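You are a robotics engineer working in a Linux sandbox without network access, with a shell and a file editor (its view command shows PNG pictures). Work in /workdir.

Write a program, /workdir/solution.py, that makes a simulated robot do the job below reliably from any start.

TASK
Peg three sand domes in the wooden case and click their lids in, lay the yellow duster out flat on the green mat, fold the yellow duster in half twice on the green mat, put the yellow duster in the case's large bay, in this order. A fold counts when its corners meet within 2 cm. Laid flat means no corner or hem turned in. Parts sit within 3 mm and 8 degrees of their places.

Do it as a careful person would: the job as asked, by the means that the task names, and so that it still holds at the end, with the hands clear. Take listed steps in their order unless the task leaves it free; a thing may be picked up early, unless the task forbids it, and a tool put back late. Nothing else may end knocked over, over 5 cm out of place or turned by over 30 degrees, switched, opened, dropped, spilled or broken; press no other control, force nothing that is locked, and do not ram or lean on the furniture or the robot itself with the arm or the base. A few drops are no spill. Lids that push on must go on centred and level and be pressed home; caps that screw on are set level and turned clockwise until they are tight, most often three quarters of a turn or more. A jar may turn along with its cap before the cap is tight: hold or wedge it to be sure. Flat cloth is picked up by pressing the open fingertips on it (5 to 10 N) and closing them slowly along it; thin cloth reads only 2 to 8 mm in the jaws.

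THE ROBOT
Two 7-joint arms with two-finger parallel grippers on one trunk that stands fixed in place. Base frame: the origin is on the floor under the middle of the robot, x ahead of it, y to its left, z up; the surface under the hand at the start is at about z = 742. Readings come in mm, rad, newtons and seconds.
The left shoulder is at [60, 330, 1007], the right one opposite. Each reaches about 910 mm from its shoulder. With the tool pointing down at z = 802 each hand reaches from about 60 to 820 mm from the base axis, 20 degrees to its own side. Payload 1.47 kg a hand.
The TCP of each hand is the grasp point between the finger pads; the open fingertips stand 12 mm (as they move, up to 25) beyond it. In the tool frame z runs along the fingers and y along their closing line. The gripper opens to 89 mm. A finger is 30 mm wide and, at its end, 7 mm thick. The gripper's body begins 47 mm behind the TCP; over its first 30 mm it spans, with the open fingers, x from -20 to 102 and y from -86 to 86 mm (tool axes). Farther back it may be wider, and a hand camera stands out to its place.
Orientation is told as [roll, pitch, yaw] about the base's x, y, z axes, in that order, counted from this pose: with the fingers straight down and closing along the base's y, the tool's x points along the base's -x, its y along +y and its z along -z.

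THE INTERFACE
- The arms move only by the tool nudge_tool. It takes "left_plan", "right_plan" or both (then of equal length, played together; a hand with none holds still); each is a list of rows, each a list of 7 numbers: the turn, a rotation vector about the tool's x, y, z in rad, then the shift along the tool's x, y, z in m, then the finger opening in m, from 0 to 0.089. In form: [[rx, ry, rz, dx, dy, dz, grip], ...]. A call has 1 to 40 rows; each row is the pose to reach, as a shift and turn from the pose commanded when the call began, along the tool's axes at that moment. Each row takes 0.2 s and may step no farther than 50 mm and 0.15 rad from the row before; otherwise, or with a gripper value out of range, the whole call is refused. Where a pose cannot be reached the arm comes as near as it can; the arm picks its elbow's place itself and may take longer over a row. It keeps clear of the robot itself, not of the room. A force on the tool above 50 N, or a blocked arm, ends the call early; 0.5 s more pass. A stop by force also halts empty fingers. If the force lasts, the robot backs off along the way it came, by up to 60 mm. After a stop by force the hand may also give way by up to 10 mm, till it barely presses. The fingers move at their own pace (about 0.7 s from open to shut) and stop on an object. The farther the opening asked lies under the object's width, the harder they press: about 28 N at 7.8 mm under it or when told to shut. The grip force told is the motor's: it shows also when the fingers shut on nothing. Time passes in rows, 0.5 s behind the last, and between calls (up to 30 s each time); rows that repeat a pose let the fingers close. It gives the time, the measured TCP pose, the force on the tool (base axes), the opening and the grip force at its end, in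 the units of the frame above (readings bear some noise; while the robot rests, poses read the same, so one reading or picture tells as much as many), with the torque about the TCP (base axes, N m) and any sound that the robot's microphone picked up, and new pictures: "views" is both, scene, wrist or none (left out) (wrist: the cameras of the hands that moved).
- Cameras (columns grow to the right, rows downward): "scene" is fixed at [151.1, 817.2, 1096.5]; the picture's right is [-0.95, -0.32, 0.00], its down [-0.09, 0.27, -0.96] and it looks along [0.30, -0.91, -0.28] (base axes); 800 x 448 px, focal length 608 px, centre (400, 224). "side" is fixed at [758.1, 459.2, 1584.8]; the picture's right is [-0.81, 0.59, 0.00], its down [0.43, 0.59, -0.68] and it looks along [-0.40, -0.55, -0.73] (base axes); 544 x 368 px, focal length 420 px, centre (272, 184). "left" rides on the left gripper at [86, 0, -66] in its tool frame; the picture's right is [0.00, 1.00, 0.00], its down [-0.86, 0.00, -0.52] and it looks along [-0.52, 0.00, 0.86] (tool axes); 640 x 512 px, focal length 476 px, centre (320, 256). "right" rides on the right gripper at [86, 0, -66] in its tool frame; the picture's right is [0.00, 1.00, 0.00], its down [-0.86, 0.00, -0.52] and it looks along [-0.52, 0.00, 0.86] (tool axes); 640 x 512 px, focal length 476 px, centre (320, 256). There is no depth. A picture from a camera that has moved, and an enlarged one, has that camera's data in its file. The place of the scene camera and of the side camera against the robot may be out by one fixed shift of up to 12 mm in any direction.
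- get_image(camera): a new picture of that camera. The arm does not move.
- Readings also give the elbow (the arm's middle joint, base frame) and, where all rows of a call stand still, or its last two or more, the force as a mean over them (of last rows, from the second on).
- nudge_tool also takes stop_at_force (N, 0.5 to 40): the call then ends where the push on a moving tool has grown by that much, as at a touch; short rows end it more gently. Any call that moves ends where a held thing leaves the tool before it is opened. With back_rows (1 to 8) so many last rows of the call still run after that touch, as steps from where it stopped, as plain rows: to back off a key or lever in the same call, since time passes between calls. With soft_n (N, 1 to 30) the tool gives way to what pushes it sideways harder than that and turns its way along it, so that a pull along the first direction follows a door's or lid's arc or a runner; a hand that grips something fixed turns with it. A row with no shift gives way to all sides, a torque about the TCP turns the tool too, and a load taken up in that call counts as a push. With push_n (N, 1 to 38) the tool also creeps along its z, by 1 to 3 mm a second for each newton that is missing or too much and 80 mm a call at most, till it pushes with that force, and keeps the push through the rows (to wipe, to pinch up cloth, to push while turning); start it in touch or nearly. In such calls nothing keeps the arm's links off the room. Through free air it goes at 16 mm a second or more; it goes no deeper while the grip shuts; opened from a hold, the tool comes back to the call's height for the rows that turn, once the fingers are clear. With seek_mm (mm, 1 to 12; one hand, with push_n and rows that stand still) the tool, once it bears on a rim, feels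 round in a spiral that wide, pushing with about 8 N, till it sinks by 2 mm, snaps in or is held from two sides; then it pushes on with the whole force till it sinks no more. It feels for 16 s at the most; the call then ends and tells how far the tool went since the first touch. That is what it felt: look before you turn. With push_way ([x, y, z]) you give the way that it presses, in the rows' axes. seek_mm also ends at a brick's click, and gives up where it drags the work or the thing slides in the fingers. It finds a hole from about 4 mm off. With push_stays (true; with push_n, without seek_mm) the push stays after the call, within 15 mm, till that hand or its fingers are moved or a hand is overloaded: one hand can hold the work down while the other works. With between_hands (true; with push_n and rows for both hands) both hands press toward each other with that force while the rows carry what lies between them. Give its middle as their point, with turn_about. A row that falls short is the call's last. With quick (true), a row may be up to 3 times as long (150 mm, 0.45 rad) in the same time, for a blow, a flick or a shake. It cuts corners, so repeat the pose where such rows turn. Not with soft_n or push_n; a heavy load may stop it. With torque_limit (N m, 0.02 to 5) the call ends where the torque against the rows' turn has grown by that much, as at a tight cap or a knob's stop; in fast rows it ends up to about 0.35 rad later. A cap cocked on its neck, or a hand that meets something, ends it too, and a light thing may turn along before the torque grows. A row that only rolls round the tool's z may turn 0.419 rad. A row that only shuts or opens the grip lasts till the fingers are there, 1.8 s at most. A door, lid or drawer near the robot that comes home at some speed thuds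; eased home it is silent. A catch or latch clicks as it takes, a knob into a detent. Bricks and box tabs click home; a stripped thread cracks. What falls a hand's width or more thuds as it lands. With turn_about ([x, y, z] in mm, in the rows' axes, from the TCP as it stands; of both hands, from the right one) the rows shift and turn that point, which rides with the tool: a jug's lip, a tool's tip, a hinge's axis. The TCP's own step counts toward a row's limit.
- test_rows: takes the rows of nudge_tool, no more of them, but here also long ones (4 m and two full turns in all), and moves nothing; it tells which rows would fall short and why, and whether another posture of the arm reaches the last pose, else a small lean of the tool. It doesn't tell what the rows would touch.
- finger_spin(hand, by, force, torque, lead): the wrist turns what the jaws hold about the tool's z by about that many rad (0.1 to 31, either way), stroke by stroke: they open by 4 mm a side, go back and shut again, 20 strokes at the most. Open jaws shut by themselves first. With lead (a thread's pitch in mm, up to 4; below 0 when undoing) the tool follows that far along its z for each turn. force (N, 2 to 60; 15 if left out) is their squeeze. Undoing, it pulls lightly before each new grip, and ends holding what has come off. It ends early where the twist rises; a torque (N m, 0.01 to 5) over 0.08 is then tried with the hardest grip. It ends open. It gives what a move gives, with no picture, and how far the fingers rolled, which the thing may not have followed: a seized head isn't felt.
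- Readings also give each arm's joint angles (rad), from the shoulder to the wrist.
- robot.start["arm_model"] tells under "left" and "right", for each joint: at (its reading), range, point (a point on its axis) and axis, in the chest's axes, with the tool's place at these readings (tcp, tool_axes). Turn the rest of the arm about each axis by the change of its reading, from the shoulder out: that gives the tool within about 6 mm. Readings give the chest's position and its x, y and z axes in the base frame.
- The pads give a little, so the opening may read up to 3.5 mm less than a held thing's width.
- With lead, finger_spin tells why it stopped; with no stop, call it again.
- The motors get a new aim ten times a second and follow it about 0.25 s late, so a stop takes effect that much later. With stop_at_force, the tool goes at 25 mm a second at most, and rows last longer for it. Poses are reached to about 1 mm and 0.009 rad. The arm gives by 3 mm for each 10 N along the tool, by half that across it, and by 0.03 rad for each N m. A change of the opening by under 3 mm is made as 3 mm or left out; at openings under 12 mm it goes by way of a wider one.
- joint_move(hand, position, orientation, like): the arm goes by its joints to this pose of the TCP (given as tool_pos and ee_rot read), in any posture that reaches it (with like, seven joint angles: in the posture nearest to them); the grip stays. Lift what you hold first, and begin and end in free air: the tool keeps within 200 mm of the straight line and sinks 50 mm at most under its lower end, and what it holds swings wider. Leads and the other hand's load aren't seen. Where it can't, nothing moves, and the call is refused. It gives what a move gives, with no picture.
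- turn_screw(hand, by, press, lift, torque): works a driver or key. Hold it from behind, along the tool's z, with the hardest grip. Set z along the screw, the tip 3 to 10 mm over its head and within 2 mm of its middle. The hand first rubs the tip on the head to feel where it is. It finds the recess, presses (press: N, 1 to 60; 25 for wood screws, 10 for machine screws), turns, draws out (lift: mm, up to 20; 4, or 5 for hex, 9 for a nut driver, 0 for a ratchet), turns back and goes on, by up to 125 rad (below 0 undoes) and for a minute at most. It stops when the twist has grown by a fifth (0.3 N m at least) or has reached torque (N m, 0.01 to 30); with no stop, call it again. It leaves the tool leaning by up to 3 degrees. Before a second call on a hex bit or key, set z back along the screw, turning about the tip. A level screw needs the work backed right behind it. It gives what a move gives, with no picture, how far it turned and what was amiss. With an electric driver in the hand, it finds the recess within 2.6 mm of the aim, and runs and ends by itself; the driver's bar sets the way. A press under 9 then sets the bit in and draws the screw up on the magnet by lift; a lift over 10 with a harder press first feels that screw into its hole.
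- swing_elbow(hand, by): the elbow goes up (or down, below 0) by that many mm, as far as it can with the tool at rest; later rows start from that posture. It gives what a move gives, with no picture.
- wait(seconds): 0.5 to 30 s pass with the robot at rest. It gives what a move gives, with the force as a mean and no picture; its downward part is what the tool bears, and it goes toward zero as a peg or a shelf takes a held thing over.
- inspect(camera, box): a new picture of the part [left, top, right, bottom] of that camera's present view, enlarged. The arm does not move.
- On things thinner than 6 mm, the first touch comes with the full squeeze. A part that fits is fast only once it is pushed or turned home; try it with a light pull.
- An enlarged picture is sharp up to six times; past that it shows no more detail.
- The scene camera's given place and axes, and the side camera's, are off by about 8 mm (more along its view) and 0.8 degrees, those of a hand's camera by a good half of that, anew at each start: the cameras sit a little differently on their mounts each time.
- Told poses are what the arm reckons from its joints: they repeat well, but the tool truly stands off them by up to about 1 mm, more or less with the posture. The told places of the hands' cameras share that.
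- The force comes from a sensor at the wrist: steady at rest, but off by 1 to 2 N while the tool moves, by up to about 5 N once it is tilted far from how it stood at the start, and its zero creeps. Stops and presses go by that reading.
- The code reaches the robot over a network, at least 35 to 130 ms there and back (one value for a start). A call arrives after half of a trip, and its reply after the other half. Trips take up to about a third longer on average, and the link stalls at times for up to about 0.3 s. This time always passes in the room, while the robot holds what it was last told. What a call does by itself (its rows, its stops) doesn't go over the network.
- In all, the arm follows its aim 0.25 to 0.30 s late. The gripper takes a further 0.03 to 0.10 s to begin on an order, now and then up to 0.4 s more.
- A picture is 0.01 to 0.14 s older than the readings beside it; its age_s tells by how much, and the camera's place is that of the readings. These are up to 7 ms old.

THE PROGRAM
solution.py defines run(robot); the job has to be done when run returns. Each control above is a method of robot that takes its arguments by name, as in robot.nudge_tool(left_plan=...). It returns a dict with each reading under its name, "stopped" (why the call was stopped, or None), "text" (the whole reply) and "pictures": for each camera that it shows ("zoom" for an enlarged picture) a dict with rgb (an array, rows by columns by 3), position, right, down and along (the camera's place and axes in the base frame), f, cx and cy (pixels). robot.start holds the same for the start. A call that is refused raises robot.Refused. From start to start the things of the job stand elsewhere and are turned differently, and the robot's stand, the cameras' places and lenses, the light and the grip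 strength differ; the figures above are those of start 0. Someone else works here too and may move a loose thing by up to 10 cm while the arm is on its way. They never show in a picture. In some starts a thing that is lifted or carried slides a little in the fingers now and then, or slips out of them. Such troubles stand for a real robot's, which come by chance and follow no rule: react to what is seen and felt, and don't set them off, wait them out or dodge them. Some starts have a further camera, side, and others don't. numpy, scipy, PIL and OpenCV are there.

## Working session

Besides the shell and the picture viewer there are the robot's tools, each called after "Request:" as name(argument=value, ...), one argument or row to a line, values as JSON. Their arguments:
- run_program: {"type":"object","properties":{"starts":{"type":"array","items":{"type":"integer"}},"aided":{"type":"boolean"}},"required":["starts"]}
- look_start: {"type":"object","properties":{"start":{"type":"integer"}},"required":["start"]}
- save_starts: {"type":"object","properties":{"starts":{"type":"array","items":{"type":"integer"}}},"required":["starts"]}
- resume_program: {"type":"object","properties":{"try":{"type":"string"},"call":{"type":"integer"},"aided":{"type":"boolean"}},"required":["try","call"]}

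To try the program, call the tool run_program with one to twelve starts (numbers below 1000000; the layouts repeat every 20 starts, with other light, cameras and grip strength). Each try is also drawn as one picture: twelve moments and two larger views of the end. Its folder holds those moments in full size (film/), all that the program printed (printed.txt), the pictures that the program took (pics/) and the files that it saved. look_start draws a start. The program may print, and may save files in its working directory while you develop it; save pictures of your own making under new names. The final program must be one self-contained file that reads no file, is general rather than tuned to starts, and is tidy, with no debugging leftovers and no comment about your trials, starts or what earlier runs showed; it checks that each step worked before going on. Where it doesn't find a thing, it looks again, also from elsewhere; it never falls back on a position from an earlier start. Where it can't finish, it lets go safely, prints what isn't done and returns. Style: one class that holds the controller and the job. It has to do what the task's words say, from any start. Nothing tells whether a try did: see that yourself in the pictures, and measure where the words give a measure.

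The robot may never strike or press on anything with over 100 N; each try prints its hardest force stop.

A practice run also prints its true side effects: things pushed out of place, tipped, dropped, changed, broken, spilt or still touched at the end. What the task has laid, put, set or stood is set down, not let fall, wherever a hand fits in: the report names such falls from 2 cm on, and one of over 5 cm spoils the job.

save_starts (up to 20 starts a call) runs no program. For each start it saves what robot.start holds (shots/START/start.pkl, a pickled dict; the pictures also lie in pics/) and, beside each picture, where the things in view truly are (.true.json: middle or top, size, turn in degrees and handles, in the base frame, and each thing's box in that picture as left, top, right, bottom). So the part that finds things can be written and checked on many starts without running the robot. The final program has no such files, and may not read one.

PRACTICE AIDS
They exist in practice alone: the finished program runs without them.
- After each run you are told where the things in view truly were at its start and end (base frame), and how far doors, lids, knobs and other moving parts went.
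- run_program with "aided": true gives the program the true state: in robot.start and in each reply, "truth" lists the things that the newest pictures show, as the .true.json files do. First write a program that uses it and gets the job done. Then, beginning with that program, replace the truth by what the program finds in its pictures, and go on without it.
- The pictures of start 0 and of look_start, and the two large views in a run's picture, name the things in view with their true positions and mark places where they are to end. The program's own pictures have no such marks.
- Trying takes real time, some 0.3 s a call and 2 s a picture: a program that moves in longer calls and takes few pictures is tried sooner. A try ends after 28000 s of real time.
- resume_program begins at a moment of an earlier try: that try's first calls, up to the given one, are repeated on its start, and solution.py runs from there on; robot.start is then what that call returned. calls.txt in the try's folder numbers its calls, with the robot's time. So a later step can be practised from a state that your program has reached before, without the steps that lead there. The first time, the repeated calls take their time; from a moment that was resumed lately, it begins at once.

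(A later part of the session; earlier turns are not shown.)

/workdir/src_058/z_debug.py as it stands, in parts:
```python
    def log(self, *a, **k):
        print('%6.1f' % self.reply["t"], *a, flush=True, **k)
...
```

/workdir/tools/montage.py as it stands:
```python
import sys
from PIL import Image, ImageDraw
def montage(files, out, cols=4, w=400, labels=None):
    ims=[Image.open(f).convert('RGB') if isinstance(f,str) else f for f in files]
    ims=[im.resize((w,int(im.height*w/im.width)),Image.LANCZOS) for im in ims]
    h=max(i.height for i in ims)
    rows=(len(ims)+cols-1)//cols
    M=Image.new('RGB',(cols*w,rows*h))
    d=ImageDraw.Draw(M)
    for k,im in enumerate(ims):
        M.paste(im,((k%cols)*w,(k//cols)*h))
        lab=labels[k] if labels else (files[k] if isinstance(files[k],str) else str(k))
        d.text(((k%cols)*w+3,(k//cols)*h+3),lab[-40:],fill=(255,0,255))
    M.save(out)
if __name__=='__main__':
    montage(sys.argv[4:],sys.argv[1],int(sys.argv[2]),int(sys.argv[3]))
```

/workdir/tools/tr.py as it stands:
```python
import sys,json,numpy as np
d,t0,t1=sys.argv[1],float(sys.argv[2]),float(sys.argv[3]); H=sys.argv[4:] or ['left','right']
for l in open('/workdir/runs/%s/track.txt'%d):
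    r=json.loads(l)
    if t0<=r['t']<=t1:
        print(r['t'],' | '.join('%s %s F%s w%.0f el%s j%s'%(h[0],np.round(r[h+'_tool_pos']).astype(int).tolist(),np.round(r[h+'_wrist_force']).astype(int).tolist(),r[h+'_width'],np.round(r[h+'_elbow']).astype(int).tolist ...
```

```bash
cd /workdir; grep -n -B12 -A14 "no way there" runs/060_start178/log.txt | cut -c1-220 | head -60; python3 tools/tr.py 060_start178 685 705 | cut -c1-220 | head -40
```

```text
325- 681.7 press r [583.9, -33.2, 768.6] o[-2.58, -0.01, 0.02] F[-1.3, -0.7, 4.5] w11.6 ff0.1
326- 684.9 ironed r [563.3, -0.9, 756.9] o[-2.58, -0.01, 0.02] F[0.1, -1.3, 3.1] w88.4 ff2.2
327- 686.1 DO smooth
328- 688.9 PIC p025_top_right
329- 688.9   TRUE corners [[460, -260, 743], [564, -11, 743], [795, -16, 743], [788, -324, 745]] open 0.91 top 758.0 dist [269, 231, 308, 334, 414, 384]
330- 688.9 ROUND after 33 area 95527 ('sides', [337.0, 315.0, 282.0, 314.0], 'wavy', 25, 'blunt', [2.0, 6.0, 3.0, 35.0], 'skew', 36, 'rucks', 94)
331- 688.9 hem [ 463. -259.] [ 790. -323.] 1.48 1.0 0.6
332- 688.9 DO hem-1
333- 688.9 plan cost 1.58 gap 12
334- 688.9 elbow right 5 [ 7. 35.]
335- 693.2    joints off [-0.02, -0.01, 0.04, -0.0, -0.02, 0.0, 0.01]
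336- 697.0 elbow right 5 [-17.  27.]
337: 698.5 TROUBLE a move was refused: it found no way there; nothing moved
338- 699.3 short left 56.6 0.033 ['left hand out of reach, approached as far as the arm can: row 1 (row 1: the arm would meet the other']
339- 699.3 TROUBLE again a hand fell short of its aim
340- 700.1 short left 60.4 0.033 ['left hand out of reach, approached as far as the arm can: row 1 (row 1: the arm would meet the other']
341- 700.1 TROUBLE again a hand fell short of its aim
342- 700.9 short left 59.9 0.033 ['left hand out of reach, approached as far as the arm can: row 1 (row 1: the arm would meet the other']
343- 700.9 TROUBLE again a hand fell short of its aim
344- 701.7 short left 60.0 0.033 ['left hand out of reach, approached as far as the arm can: row 1 (row 1: the arm would meet the other']
345- 701.7 TROUBLE again a hand fell short of its aim
346- 702.7 short left 13.2 0.0 ['left hand out of reach, approached as far as the arm can: row 1 (row 1: the arm would meet the other']
347- 704.5 short left 764.1 2.134 ['left hand out of reach, approached as far as the arm can: row 1 (row 1: the arm would meet the other']
348- 704.5 short right 471.2 2.931 ['left hand out of reach, approached as far as the arm can: row 1 (row 1: the arm would meet the other']
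349- 704.5 TROUBLE a hand fell short of its aim
350- 705.5 short left 48.0 0.043 ['left hand out of reach, approached as far as the arm can: row 1 (row 1: the arm would meet the other']
351- 705.5 TROUBLE again a hand fell short of its aim
--
356- 708.1 short left 760.8 2.136 ['left hand out of reach, approached as far as the arm can: row 1 (row 1: the arm would meet the other']
357- 708.1 TROUBLE again a hand fell short of its aim
358- 709.4 short left 12.8 0.002 ['left hand out of reach, approached as far as the arm can: row 1 (row 1: the arm would meet the other']
359- 716.2 PIC p026_top_right
360- 716.2   TRUE corners [[460, -260, 743], [564, -11, 743], [795, -16, 743], [788, -324, 745]] open 0.91 top 758.0 dist [269, 231, 308, 334, 414, 384]
361- 716.2 ROUND after 33 area 95473 ('sides', [336.0, 314.0, 282.0, 314.0], 'wavy', 25, 'blunt', [2.0, 6.0, 3.0, 35.0], 'skew', 36, 'rucks', 86)
362- 716.2 hem [ 463. -259.] [ 789. -323.] 1.29 1.0 0.8
363- 716.2 DO hem-1
364- 716.2 plan cost 1.53 gap 13
365- 716.2 elbow right 5 [-0. 34.]
366- 720.6    joints off [-0.02, -0.01, 0.04, -0.0, -0.01, 0.0, 0.01]
367- 724.2 elbow right 5 [-13.  28.]
368: 724.2 TROUBLE a move was refused: it found no way there; nothing moved
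369- 734.0 PIC p027_top_right
370- 734.0   TRUE corners [[460, -260, 743], [564, -11, 743], [795, -16, 743], [788, -324, 745]] open 0.91 top 758.0 dist [269, 231, 308, 334, 414, 384]
371- 734.0 ROUND after 33 area 95506 ('sides', [337.0, 315.0, 281.0, 314.0], 'wavy', 24, 'blunt', [3.0, 7.0, 3.0, 35.0], 'skew', 35, 'rucks', 81)
372- 734.0 hem [ 463. -260.] [ 789. -323.] 1.14 1.0 0.6
373- 734.0 DO hem+1 over
374- 734.0 plan cost 1.43 gap 13
375- 739.1 elbow right 5 [12. 24.]
376: 740.4 TROUBLE a move was refused: it found no way there; nothing moved
377- 752.0 PIC p028_top_right
378- 752.0   TRUE corners [[460, -260, 743], [564, -11, 743], [795, -16, 743], [788, -324, 745]] open 0.91 top 758.0 dist [269, 231, 308, 334, 414, 384]
379- 752.0 ROUND after 33 area 95410 ('sides', [336.0, 315.0, 281.0, 313.0], 'wavy', 25, 'blunt', [2.0, 7.0, 3.0, 35.0], 'skew', 36, 'rucks', 93)
380- 752.0 hem [ 463. -259.] [ 790. -323.] 1.23 1.0 0.7
381- 752.0 DO hem-1
382- 752.0 plan cost 1.55 gap 13
383- 752.0 elbow right 5 [-1. 34.]
384- 756.5    joints off [-0.02, -0.01, 0.03, -0.0, -0.01, 0.0, 0.0]
385- 760.0 elbow right 5 [-14.  29.]
386: 761.3 TROUBLE a move was refused: it found no way there; nothing moved
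387- 762.2 short left 59.0 0.056 ['left hand out of reach, approached as far as the arm can: row 1 (row 1: the arm would meet the other']
686.1 l [480, 489, 1041] F[0, 0, 0] w89 el[78, 347, 1304] j[-0.0, -0.1, -0.3, 1.9, -0.0, 1.3, 0.0] | r [562, -1, 800] F[0, -1, 0] w88 el[249, -226, 1212] j[0.5, 0.6, 0.1, 1.7, -0.1, 0.9, 0.0] []
688.9 l [480, 489, 1041] F[0, 0, 0] w89 el[78, 347, 1304] j[-0.0, -0.1, -0.3, 1.9, -0.0, 1.3, 0.0] | r [507, -110, 1198] F[0, 0, 0] w88 el[158, -238, 1272] j[0.8, 0.3, -0.2, 1.1, -0.4, 1.9, 2.1] []
691.9 l [480, 489, 1041] F[0, 0, 0] w89 el[78, 347, 1304] j[-0.0, -0.1, -0.3, 1.9, -0.0, 1.3, 0.0] | r [508, -110, 1198] F[0, -1, 1] w88 el[151, -227, 1271] j[1.0, 0.3, -0.5, 1.1, -0.3, 1.9, 2.0] []
693.2 l [480, 489, 1041] F[0, 0, 0] w89 el[79, 347, 1304] j[-0.0, -0.1, -0.3, 1.9, -0.0, 1.3, 0.0] | r [508, -110, 1198] F[0, 0, 0] w88 el[137, -203, 1265] j[1.3, 0.4, -0.9, 1.1, -0.2, 1.9, 1.9] []
697.0 l [493, -248, 811] F[0, 0, 0] w40 el[252, 127, 1111] j[0.8, 1.0, 0.3, 0.9, -0.1, 1.1, -0.8] | r [765, -312, 813] F[0, 0, 0] w40 el[332, -310, 1125] j[0.1, 1.0, -0.2, 1.0, 0.3, 1.1, -1.5] []
698.5 l [493, -248, 812] F[0, 0, 0] w40 el[251, 127, 1111] j[0.8, 1.0, 0.3, 0.9, -0.1, 1.1, -0.8] | r [765, -312, 813] F[0, 0, 0] w40 el[333, -286, 1117] j[0.2, 1.0, -0.5, 1.0, 0.6, 1.2, -1.6] []
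699.3 l [493, -248, 815] F[0, 0, -1] w40 el[251, 127, 1112] j[0.8, 1.0, 0.3, 0.9, -0.1, 1.1, -0.8] | r [765, -312, 813] F[0, 0, 0] w40 el[333, -286, 1117] j[0.2, 1.0, -0.5, 1.0, 0.6, 1.2, -1.6] ['left hand out of reach, 
700.1 l [493, -248, 814] F[0, 0, -1] w40 el[251, 127, 1112] j[0.8, 1.0, 0.3, 0.9, -0.1, 1.1, -0.8] | r [765, -312, 813] F[0, 0, 0] w40 el[333, -286, 1117] j[0.2, 1.0, -0.5, 1.0, 0.6, 1.2, -1.6] ['left hand out of reach, 
700.9 l [493, -247, 814] F[0, 0, -1] w40 el[251, 127, 1112] j[0.8, 1.0, 0.3, 0.9, -0.1, 1.1, -0.8] | r [765, -312, 813] F[0, -1, 0] w40 el[333, -286, 1117] j[0.2, 1.0, -0.5, 1.0, 0.6, 1.2, -1.6] ['left hand out of reach,
701.7 l [493, -248, 814] F[0, 0, -1] w40 el[251, 127, 1112] j[0.8, 1.0, 0.3, 0.9, -0.1, 1.1, -0.8] | r [765, -312, 813] F[0, -1, 0] w40 el[333, -286, 1117] j[0.2, 1.0, -0.5, 1.0, 0.6, 1.2, -1.6] ['left hand out of reach,
702.7 l [493, -248, 821] F[0, 0, 0] w30 el[251, 128, 1114] j[0.8, 1.0, 0.3, 0.9, -0.1, 1.1, -0.8] | r [766, -312, 834] F[0, 0, 0] w30 el[331, -288, 1123] j[0.2, 1.0, -0.5, 1.0, 0.6, 1.2, -1.6] ['left hand out of reach, a
704.5 l [492, -247, 841] F[0, 0, 0] w30 el[247, 132, 1127] j[0.8, 1.0, 0.3, 1.0, -0.1, 1.1, -0.8] | r [764, -312, 858] F[0, 0, 0] w30 el[328, -290, 1131] j[0.2, 1.0, -0.5, 1.0, 0.5, 1.2, -1.6] ['left hand out of reach, a
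```

```bash
cd /workdir; grep -B4 -m1 "met something beside" runs/060_start172/log.txt | cut -c1-200; grep -B4 -m1 "met something beside" runs/060_start170/log.txt | cut -c1-200; python3 tools/tr.py 060_start170 324 333 left | cut -c1-260; grep -n "^.* 32[4-9]\.\| 33[0-2]\." runs/060_start170/calls.txt | cut -c1-120| head -12; ls runs/060_start170/pics | sed -n '100,104p'
```

```text
 326.5 OVER case [390.76, 147.84, 0.0] board [333.8, 347.35, -0.12] {'dome': [[541, 417]], 'lid': [[421, 284], [242, 312], [284, 344], [195, 311]]}
 331.3 top lid [419.7 287.9 757.1] tilt 1.2 az 1.24 match 0.87 score 115 true [420.0, 288.0, 756.0] 0
 334.0 both lid [419.5 288.  757.4] tilt 1.0 az 1.68 match 0.65 score 181 true [420.0, 288.0, 756.0] 0
 334.0 grasp yaw -3.24 pitch 0.00 0.00 off 0.0 depth 3.7 gap 2.8 cost 0.0 [4 4 4 4 4]
 341.0 TROUBLE the fingers met something beside a lid
 222.9 OVER case [491.03, 148.95, 0.0] board [425.29, 343.22, -0.08] {'dome': [], 'lid': [[458, 289], [393, 318], [521, 316]]}
 227.4 top lid [457.7 288.6 756.3] tilt 0.6 az 1.92 match 0.85 score 111 true [458.0, 290.0, 756.0] 0
 231.2 both lid [457.7 288.6 756.6] tilt 0.8 az 2.79 match 0.70 score 187 true [458.0, 290.0, 756.0] 0
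 231.2 grasp yaw -3.24 pitch 0.00 0.00 off 0.0 depth 3.7 gap 2.8 cost 0.0 [4 4 4 4 4]
 237.5 TROUBLE the fingers met something beside a lid
324.5 l [458, 286, 831] F[0, -1, 0] w89 el[112, 324, 1300] j[0.3, 0.0, -0.2, 2.5, 0.0, 0.7, -1.2] []
328.1 l [457, 289, 817] F[0, -1, 0] w22 el[120, 322, 1298] j[0.3, 0.0, -0.2, 2.5, 0.0, 0.6, -0.0] []
329.2 l [457, 290, 809] F[0, -1, 0] w22 el[126, 321, 1297] j[0.3, 0.1, -0.2, 2.5, 0.0, 0.6, -0.0] []
331.4 l [457, 289, 783] F[0, -1, 0] w22 el[147, 314, 1291] j[0.3, 0.1, -0.2, 2.5, 0.1, 0.5, -0.0] ["stopped in row 7 (left hand): the force on the tool changed by as much as was asked; the commanded pose now lies on the row's line, as far along as the tool got
332.7 l [457, 289, 783] F[0, -1, 0] w28 el[147, 314, 1291] j[0.3, 0.1, -0.2, 2.5, 0.1, 0.5, -0.0] []
230:230 324.5 s nudge_tool
231:231 324.6 s inspect
232:232 328.1 s nudge_tool
233:233 329.2 s nudge_tool
234:234 331.4 s nudge_tool
235:235 332.7 s nudge_tool
192_left.png
193_zoom.json
193_zoom.png
196_zoom.json
196_zoom.png
```

```bash
cd /workdir; ls runs/060_start170/pics | grep -E "^2(2[3-9]|3[0-6])" | grep png; sed -n '235,238p' runs/060_start170/calls.txt; python3 - <<'E'
import json
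for l in open('/workdir/runs/060_start170/track.txt'):
    r=json.loads(l)
    if 329<r['t']<333: print(r['t'], r['left_tool_pos'], r['left_ee_rot'], r['left_wrist_force'], r['left_wrist_torque'], r['left_joint angles'], r['text'])
E
python3 tools/montage.py /tmp/m.png 3 520 $(ls runs/060_start170/pics/2{2[3-9],3[0-1]}_*.png 2>/dev/null | head -6)
```

```text
223_zoom.png
232_zoom.png
233_zoom.png
235_zoom.png
236_zoom.png
235 332.7 s nudge_tool
236 334.4 s nudge_tool
237 337.1 s nudge_tool
238 337.2 s get_image
329.2 [457.4, 290.1, 809.4] [0.01, 0.007, 3.049] [0.0, -1.0, 0.3] [0.13, 0.01, 0.01] [0.298, 0.051, -0.201, 2.503, 0.037, 0.585, -0.024] ["left joints allow a turn about the tool's z of: [2.967, -2.967]"]
331.4 [457.3, 289.0, 783.2] [0.01, 0.007, 3.049] [0.0, -0.9, 0.1] [0.14, 0.0, 0.01] [0.295, 0.126, -0.19, 2.512, 0.072, 0.501, -0.049] ["left joints allow a turn about the tool's z of: [2.967, -3.142]", "stopped in row 7 (left hand): the force on the tool changed by as much as was asked; the commanded pose now lies on the row's line, as far along as the tool got"]
332.7 [457.3, 289.0, 783.2] [0.01, 0.007, 3.049] [-0.1, -0.8, 0.3] [0.13, -0.02, 0.01] [0.295, 0.126, -0.19, 2.512, 0.072, 0.501, -0.049] ["left joints allow a turn about the tool's z of: [2.967, -3.142]"]
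```

View /tmp/m.png

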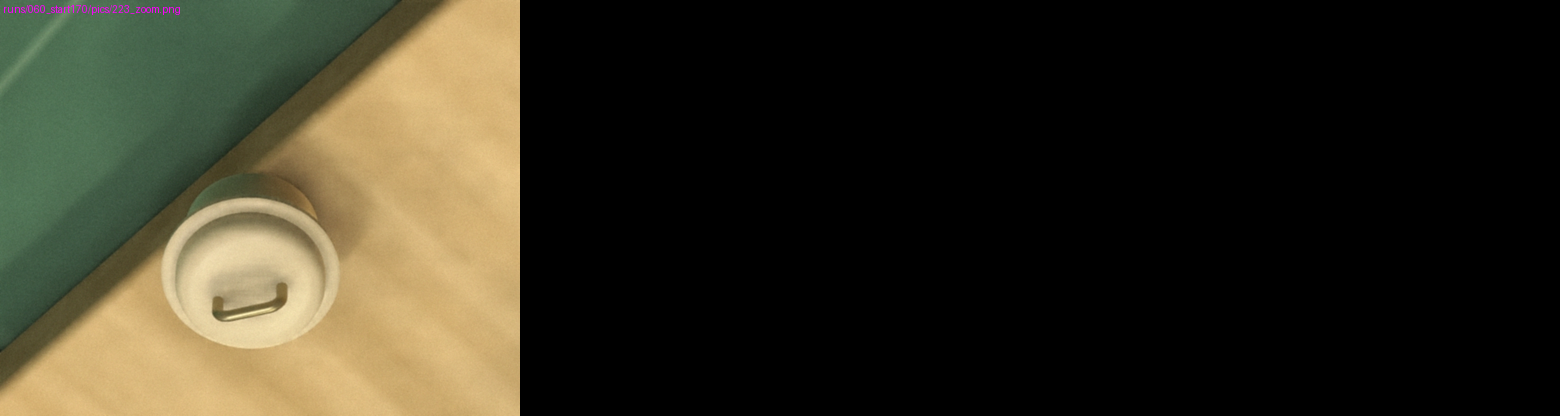

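```bash
cd /workdir; ls runs/060_start170/pics | grep -E "^2(2[0-9]|3[0-9]|4[0-9])" | grep png | tr '\n' ' '; python3 tools/montage.py /tmp/m.png 2 640 $(ls runs/060_start170/pics/2{2,3}[0-9]_left.png | head -2); grep -h -B1 "gripped" runs/05[0-4]*/log.txt runs/060*/log.txt | grep -c "depth 3.7"; python3 - <<'E'
import re,glob
import numpy as np
for f in sorted(glob.glob('/workdir/runs/0[3-6]*/log.txt')):
    case=None;lid=None;g=None
    for l in open(f):
        m=re.search(r'OVER case \[([-\d.]+), ([-\d.]+)',l)
        if m: case=np.array(m.groups(),float)
        m=re.search(r'both lid \[\s*([-\d.]+)\s+([-\d.]+)\s+([-\d.]+)',l)
        if m: lid=np.array(m.groups(),float)
        if 'both dome' in l: lid=None
        if 'grasp yaw' in l: g=l.strip()[:75]
        if lid is not None and case is not None and ('gripped' in l or 'met something' in l):
            d=lid[:2]-case
            if abs(d[1])<150 and abs(d[0])<185 : print(f.split('/')[-2], np.round(d), lid[2], g, 'MET' if 'met' in l else 'ok')
            lid=None
E
```

```text
220_left.png 221_zoom.png 223_zoom.png 232_zoom.png 233_zoom.png 235_zoom.png 236_zoom.png 238_zoom.png 239_zoom.png 75
054_start140 [ 57. 147.] 756.4 256.2 grasp yaw -3.43 pitch 0.00 0.00 off 0.0 depth 3.7 gap 3.0 cost 0.0 [4 ok
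054_start142 [-129.  122.] 747.9 267.6 grasp yaw -4.71 pitch 0.00 0.06 off 6.8 depth 4.2 gap 0.5 cost 6.1 [  ok
054_start144 [-139.  138.] 748.9 179.8 grasp yaw -4.61 pitch 0.00 0.00 off 0.0 depth 3.7 gap 2.8 cost 0.1 [3 ok
054_start151 [  1. 139.] 748.4 188.6 grasp yaw -4.42 pitch 0.00 0.00 off 0.0 depth 3.7 gap 2.9 cost 0.2 [3 ok
054_start153 [-19. 123.] 747.7 270.7 grasp yaw -4.71 pitch 0.00 0.00 off 6.8 depth 4.9 gap 0.8 cost 5.5 [  ok
054_start155 [-28. 136.] 748.4 186.4 grasp yaw -1.67 pitch 0.00 0.00 off 0.0 depth 3.7 gap 2.9 cost 0.2 [3 ok
054_start156 [-28. 127.] 747.2 163.8 grasp yaw -4.71 pitch 0.00 0.00 off 2.2 depth 4.2 gap 1.0 cost 5.7 [  ok
054_start159 [ 42. 126.] 749.0 167.2 grasp yaw -1.37 pitch 0.00 0.00 off -9.0 depth 5.6 gap 1.4 cost 3.0 [ ok
058_start146 [-108.  -65.] 787.7 275.8 grasp yaw -5.69 pitch 0.30 0.00 off -9.0 depth 2.2 gap 0.7 cost 2.5 [ ok
060_start163 [-58. 141.] 756.8 210.4 grasp yaw -3.24 pitch 0.00 0.00 off 0.0 depth 3.7 gap 3.0 cost 0.0 [4 ok
060_start165 [-10. 138.] 748.5 459.4 grasp yaw -4.42 pitch 0.00 0.00 off 0.0 depth 3.7 gap 2.9 cost 0.2 [3 ok
060_start167 [-54. 138.] 748.8 174.5 grasp yaw -4.61 pitch 0.00 0.00 off -4.5 depth 3.7 gap 3.0 cost 0.6 [ ok
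060_start170 [-33. 140.] 756.6 231.2 grasp yaw -3.24 pitch 0.00 0.00 off 0.0 depth 3.7 gap 2.8 cost 0.0 [4 MET
060_start170 [-33. 140.] 756.6 250.6 grasp yaw -3.24 pitch 0.00 0.00 off 0.0 depth 3.7 gap 2.7 cost 0.0 [4 MET
060_start170 [-34. 140.] 756.7 324.5 grasp yaw -3.24 pitch 0.00 0.00 off 0.0 depth 3.7 gap 2.8 cost 0.0 [4 MET
060_start170 [-34. 140.] 756.6 344.3 grasp yaw -3.25 pitch 0.00 0.00 off 0.0 depth 3.7 gap 2.9 cost 0.0 [4 MET
060_start170 [-33. 140.] 756.3 363.8 grasp yaw -3.24 pitch 0.00 0.00 off 0.0 depth 3.7 gap 2.8 cost 0.0 [4 MET
060_start170 [-33. 140.] 756.7 384.2 grasp yaw -3.24 pitch 0.00 0.00 off 0.0 depth 3.7 gap 3.0 cost 0.0 [4 MET
060_start170 [-34. 140.] 756.5 403.8 grasp yaw -3.24 pitch 0.00 0.00 off 0.0 depth 3.7 gap 2.8 cost 0.0 [4 MET
060_start170 [-34. 140.] 756.7 424.1 grasp yaw -3.24 pitch 0.00 0.00 off 0.0 depth 3.7 gap 2.7 cost 0.0 [4 MET
060_start170 [-33. 140.] 756.4 446.4 grasp yaw -3.24 pitch 0.00 0.00 off 0.0 depth 3.7 gap 2.7 cost 0.0 [4 MET
060_start170 [-34. 140.] 756.4 467.2 grasp yaw -3.24 pitch 0.00 0.00 off 0.0 depth 3.7 gap 2.8 cost 0.0 [4 MET
060_start170 [-34. 140.] 756.8 486.9 grasp yaw -3.24 pitch 0.00 0.00 off 0.0 depth 3.7 gap 2.8 cost 0.0 [4 MET
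060_start170 [-34. 140.] 756.7 506.4 grasp yaw -3.24 pitch 0.00 0.00 off 0.0 depth 3.7 gap 2.8 cost 0.0 [4 MET
060_start170 [-34. 140.] 756.6 526.3 grasp yaw -3.24 pitch 0.00 0.00 off 0.0 depth 3.7 gap 2.8 cost 0.0 [4 MET
060_start170 [-34. 140.] 756.6 549.0 grasp yaw -3.24 pitch 0.00 0.00 off 0.0 depth 3.7 gap 2.8 cost 0.0 [4 MET
060_start170 [-34. 140.] 756.3 569.6 grasp yaw -3.24 pitch 0.00 0.00 off 0.0 depth 3.7 gap 2.7 cost 0.0 [4 ok
060_start171 [  3. 139.] 749.8 175.3 grasp yaw -4.42 pitch 0.00 0.00 off 0.0 depth 3.7 gap 2.8 cost 0.2 [3 ok
060_start172 [ 29. 140.] 757.4 334.0 grasp yaw -3.24 pitch 0.00 0.00 off 0.0 depth 3.7 gap 2.8 cost 0.0 [4 MET
060_start172 [ 29. 140.] 757.2 354.7 grasp yaw -3.24 pitch 0.00 0.00 off 0.0 depth 3.7 gap 2.7 cost 0.0 [4 MET
060_start172 [ 30. 140.] 757.1 376.6 grasp yaw -3.24 pitch 0.00 0.00 off 0.0 depth 3.7 gap 2.7 cost 0.0 [4 MET
060_start172 [ 29. 140.] 757.4 396.8 grasp yaw -3.24 pitch 0.00 0.00 off 0.0 depth 3.7 gap 2.7 cost 0.0 [4 MET
060_start172 [ 29. 139.] 757.1 417.1 grasp yaw -3.24 pitch 0.00 0.00 off 0.0 depth 3.7 gap 2.8 cost 0.0 [4 MET
060_start172 [ 29. 139.] 757.0 438.0 grasp yaw -3.24 pitch 0.00 0.00 off 0.0 depth 3.7 gap 2.8 cost 0.0 [4 MET
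060_start172 [ 29. 140.] 757.2 459.0 grasp yaw -3.24 pitch 0.00 0.00 off 0.0 depth 3.7 gap 2.8 cost 0.0 [4 MET
060_start172 [ 29. 140.] 757.0 480.1 grasp yaw -3.24 pitch 0.00 0.00 off 0.0 depth 3.7 gap 2.8 cost 0.0 [4 MET
060_start172 [ 29. 140.] 757.1 503.9 grasp yaw -3.24 pitch 0.00 0.00 off 0.0 depth 3.7 gap 2.7 cost 0.0 [4 MET
060_start172 [ 29. 140.] 756.6 525.4 grasp yaw -3.24 pitch 0.00 0.00 off 0.0 depth 3.7 gap 2.8 cost 0.0 [4 MET
060_start172 [ 29. 139.] 756.9 546.2 grasp yaw -3.24 pitch 0.00 0.00 off 0.0 depth 3.7 gap 2.8 cost 0.0 [4 MET
060_start172 [ 29. 139.] 756.9 567.4 grasp yaw -3.24 pitch 0.00 0.00 off 0.0 depth 3.7 gap 2.8 cost 0.0 [4 MET
060_start172 [ 29. 140.] 757.1 588.6 grasp yaw -3.24 pitch 0.00 0.00 off 0.0 depth 3.7 gap 2.8 cost 0.0 [4 MET
060_start172 [ 29. 140.] 756.9 609.5 grasp yaw -3.24 pitch 0.00 0.00 off 0.0 depth 3.7 gap 2.8 cost 0.0 [4 MET
060_start172 [ 29. 140.] 756.6 630.5 grasp yaw -3.24 pitch 0.00 0.00 off 0.0 depth 3.7 gap 2.7 cost 0.0 [4 MET
060_start172 [ 29. 139.] 757.3 650.7 grasp yaw -3.24 pitch 0.00 0.00 off 0.0 depth 3.7 gap 2.7 cost 0.0 [4 MET
060_start172 [ 29. 139.] 757.2 671.1 grasp yaw -3.24 pitch 0.00 0.00 off 0.0 depth 3.7 gap 2.8 cost 0.0 [4 MET
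060_start172 [ 29. 140.] 756.8 692.5 grasp yaw -3.24 pitch 0.00 0.00 off 0.0 depth 3.7 gap 2.8 cost 0.0 [4 MET
060_start172 [ 29. 140.] 757.0 714.6 grasp yaw -3.24 pitch 0.00 0.00 off 0.0 depth 3.7 gap 2.8 cost 0.0 [4 MET
060_start177 [-27. 137.] 749.2 479.6 grasp yaw -4.71 pitch 0.00 0.00 off -6.8 depth 5.6 gap 1.4 cost 1.5 [ okls: cannot access 'runs/060_start170/pics/23[0-9]_left.png': No such file or directory
```

View /tmp/m.png

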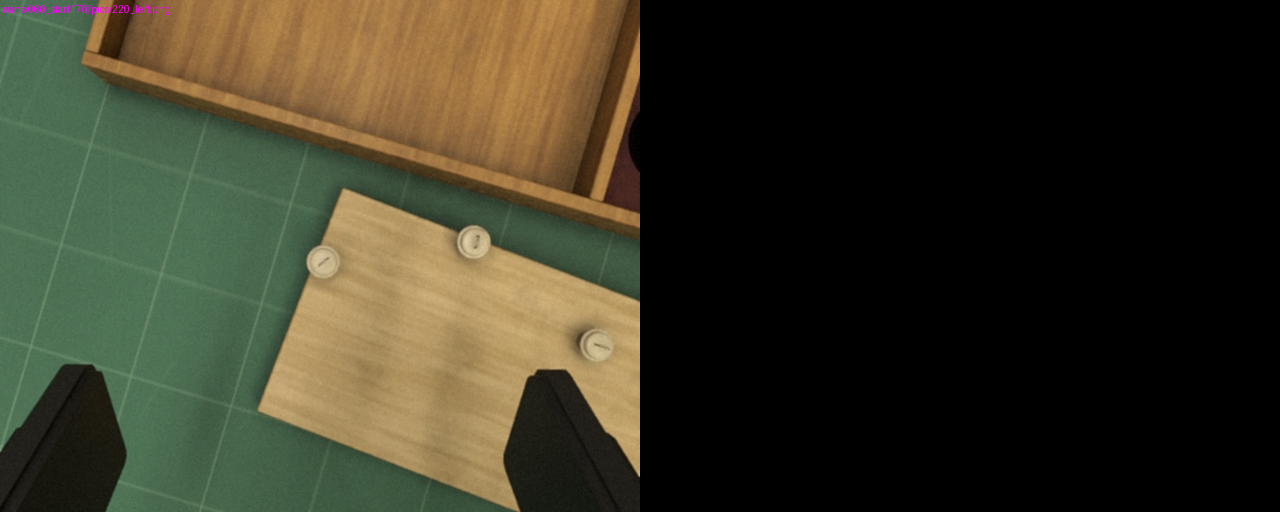

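```bash
cd /workdir; python3 - <<'E'
import re,glob
for b in ('054','060'):
  for f in sorted(glob.glob(f'/workdir/runs/{b}*/log.txt')):
    out=[];off=None
    for l in open(f):
        m=re.search(r'FOLDED (\w+) off ([\d.]+)',l)
        if m: off=m.group(2)
        m=re.search(r'GAPS (\w+) .* near \[(.*)\] max (\d+)',l)
        if m:
            tag=m.group(1); near=max(map(float,m.group(2).split(',')))
            if tag=='fold1':
                if out and out[-1].startswith('f1'): out.pop()
                out.append('f1 %s/%d'%(off,near))
            elif tag in('raw','slid','fold2','bay0','bay'): out.append('%s %s/%s'%(tag,off,m.group(3)))
        if 'TROUBLE!' in l: out.append('X('+l.split('!')[1].strip()[-12:]+')\n      ')
        if 'FINISHED' in l: out.append('FIN@'+l.split()[0]+'\n      ')
        if ' FLAT' in l: out.append('flat@'+l.split()[0])
    print(f.split('/')[-2][4:],' '.join(out).rstrip())
E
diff src_054/e_fold.py src/e_fold.py | grep -v "#dbg" | head -90; grep -n "MODE" runs/054_start140/log.txt | head -1
```

```text
start140 flat@554.2 X( not lie out)
       flat@635.2 f1 5.6/14 raw 10.2/22 slid 9.6/23 fold2 11.7/19 bay0 17.3/143 bay 13.6/152 FIN@832.3
       flat@1033.9 f1 17.5/32 X( do not meet)
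       flat@1177.2 X( not lie out)
       flat@1275.1 f1 5.9/14
start142 flat@763.1 f1 9.0/9 raw 21.8/21 slid 17.8/22 fold2 15.1/25 bay0 12.9/16 bay 11.3/18 FIN@972.9
start144 flat@554.5 f1 7.1/9 raw 6.0/30 slid 8.4/29 fold2 5.8/23 bay0 14.4/20 bay 9.9/18 FIN@775.4
       flat@1283.3 f1 16.8/18
start146 FIN@1267.6
start148 flat@1127.6 f1 6.3/13 raw 7.6/60 slid 8.2/59 fold2 11.0/47 X(measured one)
start151 flat@650.1 f1 8.5/9 raw 10.2/37 slid 9.3/33 fold2 6.9/17 bay0 13.7/32 bay 18.9/40 FIN@883.8
       flat@1085.5 f1 17.1/27 X( do not meet)
start153 flat@548.0 f1 11.1/43 X( do not meet)
       flat@821.5 f1 4.8/15 raw 7.5/29 slid 6.8/27 fold2 6.2/24 bay0 14.8/11 bay 6.7/9 FIN@1040.4
start154 flat@445.5 f1 3.9/7 raw 7.1/42 slid 8.2/41 fold2 9.2/18 bay0 16.7/23 bay 22.9/24 X( do not meet)
       flat@1078.1 X(measured one)
start155 flat@495.8 f1 9.6/24 X( do not meet)
       flat@1130.3 f1 6.3/38 raw 21.3/134 slid 21.6/133 fold2 22.5/132 X( do not meet)
start156 flat@676.7 f1 5.9/17 X(measured one)
       flat@1001.3 f1 4.6/12 raw 10.3/30 slid 10.2/29 fold2 5.7/13 bay0 15.1/21 bay 11.1/20 FIN@1237.5
start158 FIN@259.5
start159 flat@511.4 f1 14.6/7 X( do not meet)
       flat@646.6 f1 7.2/8 raw 12.1/34 slid 10.4/32 fold2 8.4/32 bay0 34.2/138 bay 16.1/143 FIN@847.5
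       flat@1026.7 X( not lie out)
start161 flat@458.9 f1 15.2/38 X( do not meet)
       flat@645.5 f1 9.0/13 raw 13.4/39 slid 13.9/34 fold2 12.9/24 bay0 16.0/34 bay 17.8/36 FIN@898.7
start163 flat@516.3 f1 6.4/12 X(ayer slipped)
       flat@744.0 f1 12.3/10 X( do not meet)
       flat@843.2 f1 10.9/9 X( do not meet)
       flat@1099.9 f1 6.2/23 raw 21.2/37 slid 22.4/38 fold2 32.4/47 X( do not meet)
start165 flat@706.5 f1 9.6/15 X( do not meet)
       flat@833.1 f1 6.7/13 raw 15.9/35 slid 14.7/35 fold2 13.6/26 bay0 45.0/20 X( do not meet)
       flat@1212.4 f1 6.0/8 raw 13.5/36 slid 12.1/41
start166 flat@465.7 f1 6.6/7 raw 8.0/35 slid 12.7/35 fold2 7.9/21 bay0 17.8/35 bay 17.7/25 FIN@694.9
       flat@979.5 f1 9.6/18 X( do not meet)
       flat@1276.6 f1 167.1/149 X( do not meet)
start167 flat@1274.5 f1 9.1/32
start169 flat@485.2 f1 8.7/13 raw 12.7/51 slid 11.3/49 fold2 20.2/45 X( do not meet)
       flat@971.0 f1 19.9/14 X( do not meet)
       flat@1093.7 f1 3.5/11 raw 13.1/31 slid 8.9/31 fold2 28.1/46 X( do not meet)
start170 flat@1257.7 f1 19.8/28 X( do not meet)
start171 flat@553.9 f1 14.2/16 X( do not meet)
       flat@724.3 f1 6.4/12 raw 6.2/19 slid 5.6/19 fold2 14.1/25 bay0 16.6/35 bay 12.2/44 FIN@958.9
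start172 FIN@725.6
start174 
start177 flat@1207.6 f1 4.0/9 raw 8.7/29 slid 7.9/26 fold2 5.9/18
start178 flat@425.3 f1 7.7/23 X(ayer slipped)
       FIN@835.2
56c56,57
<         lack = self.misfit(hand, places, attitudes)
---
>         fingers = places[:, None] + finger_points(opening) @ axes_of(attitudes).transpose(0, 2, 1)
>         lack = self.misfit(hand, places, attitudes) + 50 * (self.ground(fingers, 4) > np.maximum(fingers[..., 2], TABLE)).any(1)
117a119,125
>         def corners_from(stations):
>             self.carry_cloth(stance(start, inward, stations), step=30, hold=1)
>             seen = {h: self.corner_of(self.outline_seen(h), start[h] + inward * 30, -inward, SIGN[h] * across, (95, 60)) for h in HANDS}
>             return seen if all(corner is not None for corner in seen.values()) else None
> 
123c131
<             for stations, hold in zip(route, (3, 0, 0, 1)):
---
>             for stations, hold in zip(route, (3, 0, 0)):
125,128c133,134
<             goal = {h: self.corner_of(self.outline_seen(h), start[h] + inward * 30, -inward, SIGN[h] * across, (95, 60)) for h in HANDS}
<             if all(corner is not None for corner in goal.values()):
---
>             goal = corners_from(route[-1]) or corners_from([(held + 22, TABLE + 48)])
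>             if goal:
130c136
<                 if abs(norm(line) - hem.breadth) < 15 and abs(line @ inward) < 45 and (goal['left'] - origin) @ inward < 85:
---
>                 if abs(norm(line) - hem.breadth) < 15 and abs(line @ inward) < 55 and (goal['left'] - origin) @ inward < 85:
136c142
<         self.carry_cloth(stance(goal, perp(unit(line)), [(held + 4, TABLE + 28), (held, TABLE + 23)], True, (norm(line) - hem.breadth) / 2),
---
>         self.carry_cloth(stance(goal, perp(unit(line)), [(held + 2, TABLE + 28), (held - 3, TABLE + 23)], True, (norm(line) - hem.breadth) / 2),
152a159,169
>     def layer_left(self, hand):
>         """Whether a corner still lies on the mat under the fingertips that were to lift it."""
>         pic, axes = self.picture(hand), self.tool_axes(hand)
>         red, blue, _ = self.tints(pic)
>         under = on_plane(pic, project(pic, self.fingertip(hand) + axes[:, 0] * PAD / 2), TABLE)
>         beside = np.stack(np.meshgrid(np.arange(1, 13.0), np.r_[-14:-4.0, 5:15.0], [0], indexing='ij'), -1)[:, :, 0]
>         pixels = project(pic, under + beside @ axes.T * [1, 1, 0]).astype(np.float32)
>         yellow = cv2.remap(((blue < -0.33) & (red > 0.25)).astype(np.float32), pixels, None, cv2.INTER_LINEAR)
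>         return yellow.mean() > 0.35 or min(yellow[:, :10].mean(), yellow[:, 10:].mean()) > 0.1
> 
155c172
<         they can follow these legs and turn outward by so much."""
---
>         they can follow these legs and turn outward by so much. A hand that misses a layer takes a deeper bite."""
160c177
<             for depth in least + np.array([0, 4, 8]):
---
>             for depth in least + np.array([0, 6, 12]):
166c183
<                 seen = self.corner_of(self.outline_seen(h), corner, -hem.inward, SIGN[h] * hem.across, (40, 40))
---
>                 seen = self.corner_of(self.outline_seen(h), corner, -hem.inward, SIGN[h] * hem.across, (40, 40)) if depth == least else None
173,174c190,195
<                 if self.read(h, 'width') > 1.6:
---
>                 caught = self.read(h, 'width') > 1.5
>                 if caught and h == 'left':
>                     self.shift([h], at(into[h] * 9, 18), step=12, hold=1)
>                     caught = not self.layer_left(h)
>                 if caught:
176a198
>                 self.play({h: [(way[0].place + UP * 20, None, None), (None, None, 30)]}, step=12, hold=1)
180a203,208
>         return self.read('left', 'width')
> 
>     def check_layers(self, width):
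>         """Makes sure that the left hand, which holds the open corner, has kept the width of all its layers."""
>         if self.read('left', 'width') < min(width - 0.45, 2.7):
>             raise Trouble('a layer slipped')
206c234
<         held, slack, self.end = 27, 0.0, {'left': -1, 'right': 1}
---
>         held, slack, self.end = 31, 0.0, {'left': -1, 'right': 1}
212c240
<             points = self.abreast(far.corners, hem.inward, inset + slack + np.array([-12, 12]) * turned, [(u, TABLE + height)])
---
>             points = self.abreast(far.corners, hem.inward, inset + slack + np.array([-1, 1]) * (21 + slack) * turned ** 2, [(u, TABLE + height)])
217c245
<         self.take_corners(hem, [stance(*station) for station in route], (23, 18), np.pi)
---
>         width = self.take_corners(hem, [stance(*station) for station in route], (26, 22), np.pi)
225,226c253,255
<         self.set_free(['left'], far, 45)
<         point = at(far.corners['right'] + far.inward * (held - 4) + far.across * (42 + slack), TABLE + 28)
---
>         self.check_layers(width)
>         self.set_free(['left'], far, 38)
>         point = at(far.corners['right'] + far.inward * (held + 2) + far.across * 53, TABLE + 28)
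240c269
<         inward, goal = self.hem_of(square, np.array([-1.0, 0])).inward, placed([BAY_OFFSET, -CASE_HALF[1] - 138], self.case)
1:   0.0 MODE {'smooth': 0.025, 'allow': (9.5, 20, 20), 'limit': 1350}
```

```bash
cd /workdir; diff <(sed -n '/def iron_corners\|def slide/,$p' src_054/e_fold.py | grep -v "#dbg") <(sed -n '/def slide/,$p' src/e_fold.py | grep -v "#dbg") | cut -c1-190; python3 - <<'E'
import re,glob
for b in ('04[6-9]','05[0-3]','05[5-9]'):
  for f in sorted(glob.glob(f'/workdir/runs/{b}*/log.txt')):
    out=[];off=None
    for l in open(f):
        m=re.search(r'FOLDED (\w+) off ([\d.]+)',l)
        if m: off=m.group(2)
        m=re.search(r'GAPS (\w+) .* near \[(.*)\] max (\d+)',l)
        if m:
            tag=m.group(1)
            if tag in('raw','fold2','bay0','bay'): out.append('%s %s/%s'%(tag,off,m.group(3)))
        if 'TROUBLE!' in l and out: out.append('X('+l.split('!')[1].strip()[-12:]+')')
        if 'MODE' in l: mode=l.split('MODE')[1].strip()[:60]
    if out: print(f.split('/')[-2],' '.join(out).rstrip(), mode if f.split('/')[-2]>'055' else '')
E
```

```text
3c3
<         inward, goal = self.hem_of(square, np.array([-1.0, 0])).inward, placed([BAY_OFFSET, -CASE_HALF[1] - 138], self.case)
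---
>         inward, goal = self.hem_of(square, np.array([-1.0, 0])).inward, placed([BAY_OFFSET, -CASE_HALF[1] - 146], self.case)
13c13
<     def iron_corners(self, square, sides):
---
>     def iron_corners(self, square):
16,19c16,22
<         if 'right' in sides:
<             self.iron(hem.corners['right'] + hem.inward * 22, -hem.across, 0.05, 76)
<         if 'left' in sides:
<             self.iron(hem.corners['left'], hem.across - hem.inward, 0.05, 62)
---
>         self.iron(hem.corners['right'] + hem.inward * 22, -hem.across, 0.06, 76)
>         self.iron(hem.corners['left'], hem.across - hem.inward, 0.07, 62)
> 
>     def iron_in_bay(self, square):
>         """Irons out the ridge that the left hand has left at the open corner."""
>         hem = self.hem_of(square, np.array([1.0, 0]))
>         self.iron(hem.corners['left'] - hem.across * 24, -hem.inward, 0.07, 62)
24c27
<         hem, held, self.end = self.hem_of(square, perp(ahead), ahead), 30, dict.fromkeys(HANDS, -1)
---
>         hem, held, self.end = self.hem_of(square, perp(ahead), ahead), 34, dict.fromkeys(HANDS, -1)
26c29
<             h: placed([BAY_OFFSET + SIGN[h] * hem.breadth / 2, hem.length / 2 + 2], self.case) for h in HANDS})
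---
>             h: placed([BAY_OFFSET + 8 + SIGN[h] * hem.breadth / 2, hem.length / 2 - 4], self.case) for h in HANDS})
29c32
<             points = self.abreast(side.corners, side.inward, (43, 43), stations)
---
>             points = self.abreast(side.corners, side.inward, (46, 43), stations)
35c38
<         self.take_corners(hem, legs, (27, 27))
---
>         width = self.take_corners(hem, legs, (self.mode['bite'], 29))
37a41
>         self.check_layers(width)
72c76
<                 self.iron_corners(self.folded(self.find_duster(), size / 2, 40), HANDS)
---
>                 self.iron_corners(self.folded(self.find_duster(), size / 2, 40))
75c79
<                 self.iron_corners(self.duster_in_bay(size / 2, 40), ['left'])
---
>                 self.iron_in_bay(self.duster_in_bay(size / 2, 40))
046_start104 raw None/50 fold2 None/34 bay0 None/31 bay None/25 X(pinch missed) 
046_start106 raw None/38 fold2 None/21 bay0 None/23 bay None/17 
046_start107 raw None/32 fold2 None/26 bay0 None/130 bay None/149 X( do not meet) 
046_start108 raw None/45 fold2 None/37 bay0 None/127 X( do not meet) 
046_start110 raw None/33 fold2 None/16 bay0 None/25 bay None/19 X(m of the bay) 
046_start111 raw None/56 fold2 None/36 bay0 None/141 X( do not meet) 
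046_start116 raw None/35 fold2 None/21 bay0 None/18 bay None/19 
046_start119 raw None/48 fold2 None/42 bay0 None/131 bay None/126 X(m of the bay) 
047_start125 raw None/80 fold2 None/102 bay0 None/177 bay None/185 
047_start126 raw None/57 fold2 None/108 bay0 None/139 bay None/151 
048_start104 raw None/30 fold2 None/31 
049_start104 raw None/35 fold2 None/30 
050_start104 raw None/41 fold2 None/29 
051_start104 raw None/43 fold2 None/35 
052_start104 raw 7.5/22 fold2 14.0/21 
053_start104 raw 8.7/26 fold2 10.0/19 
055_start104 raw 20.7/38 fold2 74.9/55 {'parts': 12, 'film': False, 'rounds': 45, 'over': 2, 'attem
056_start104 raw 11.1/28 fold2 11.5/30 bay0 16.7/19 bay 20.0/20 {'parts': 12, 'film': False, 'rounds': 45, 'over': 2, 'attem
```

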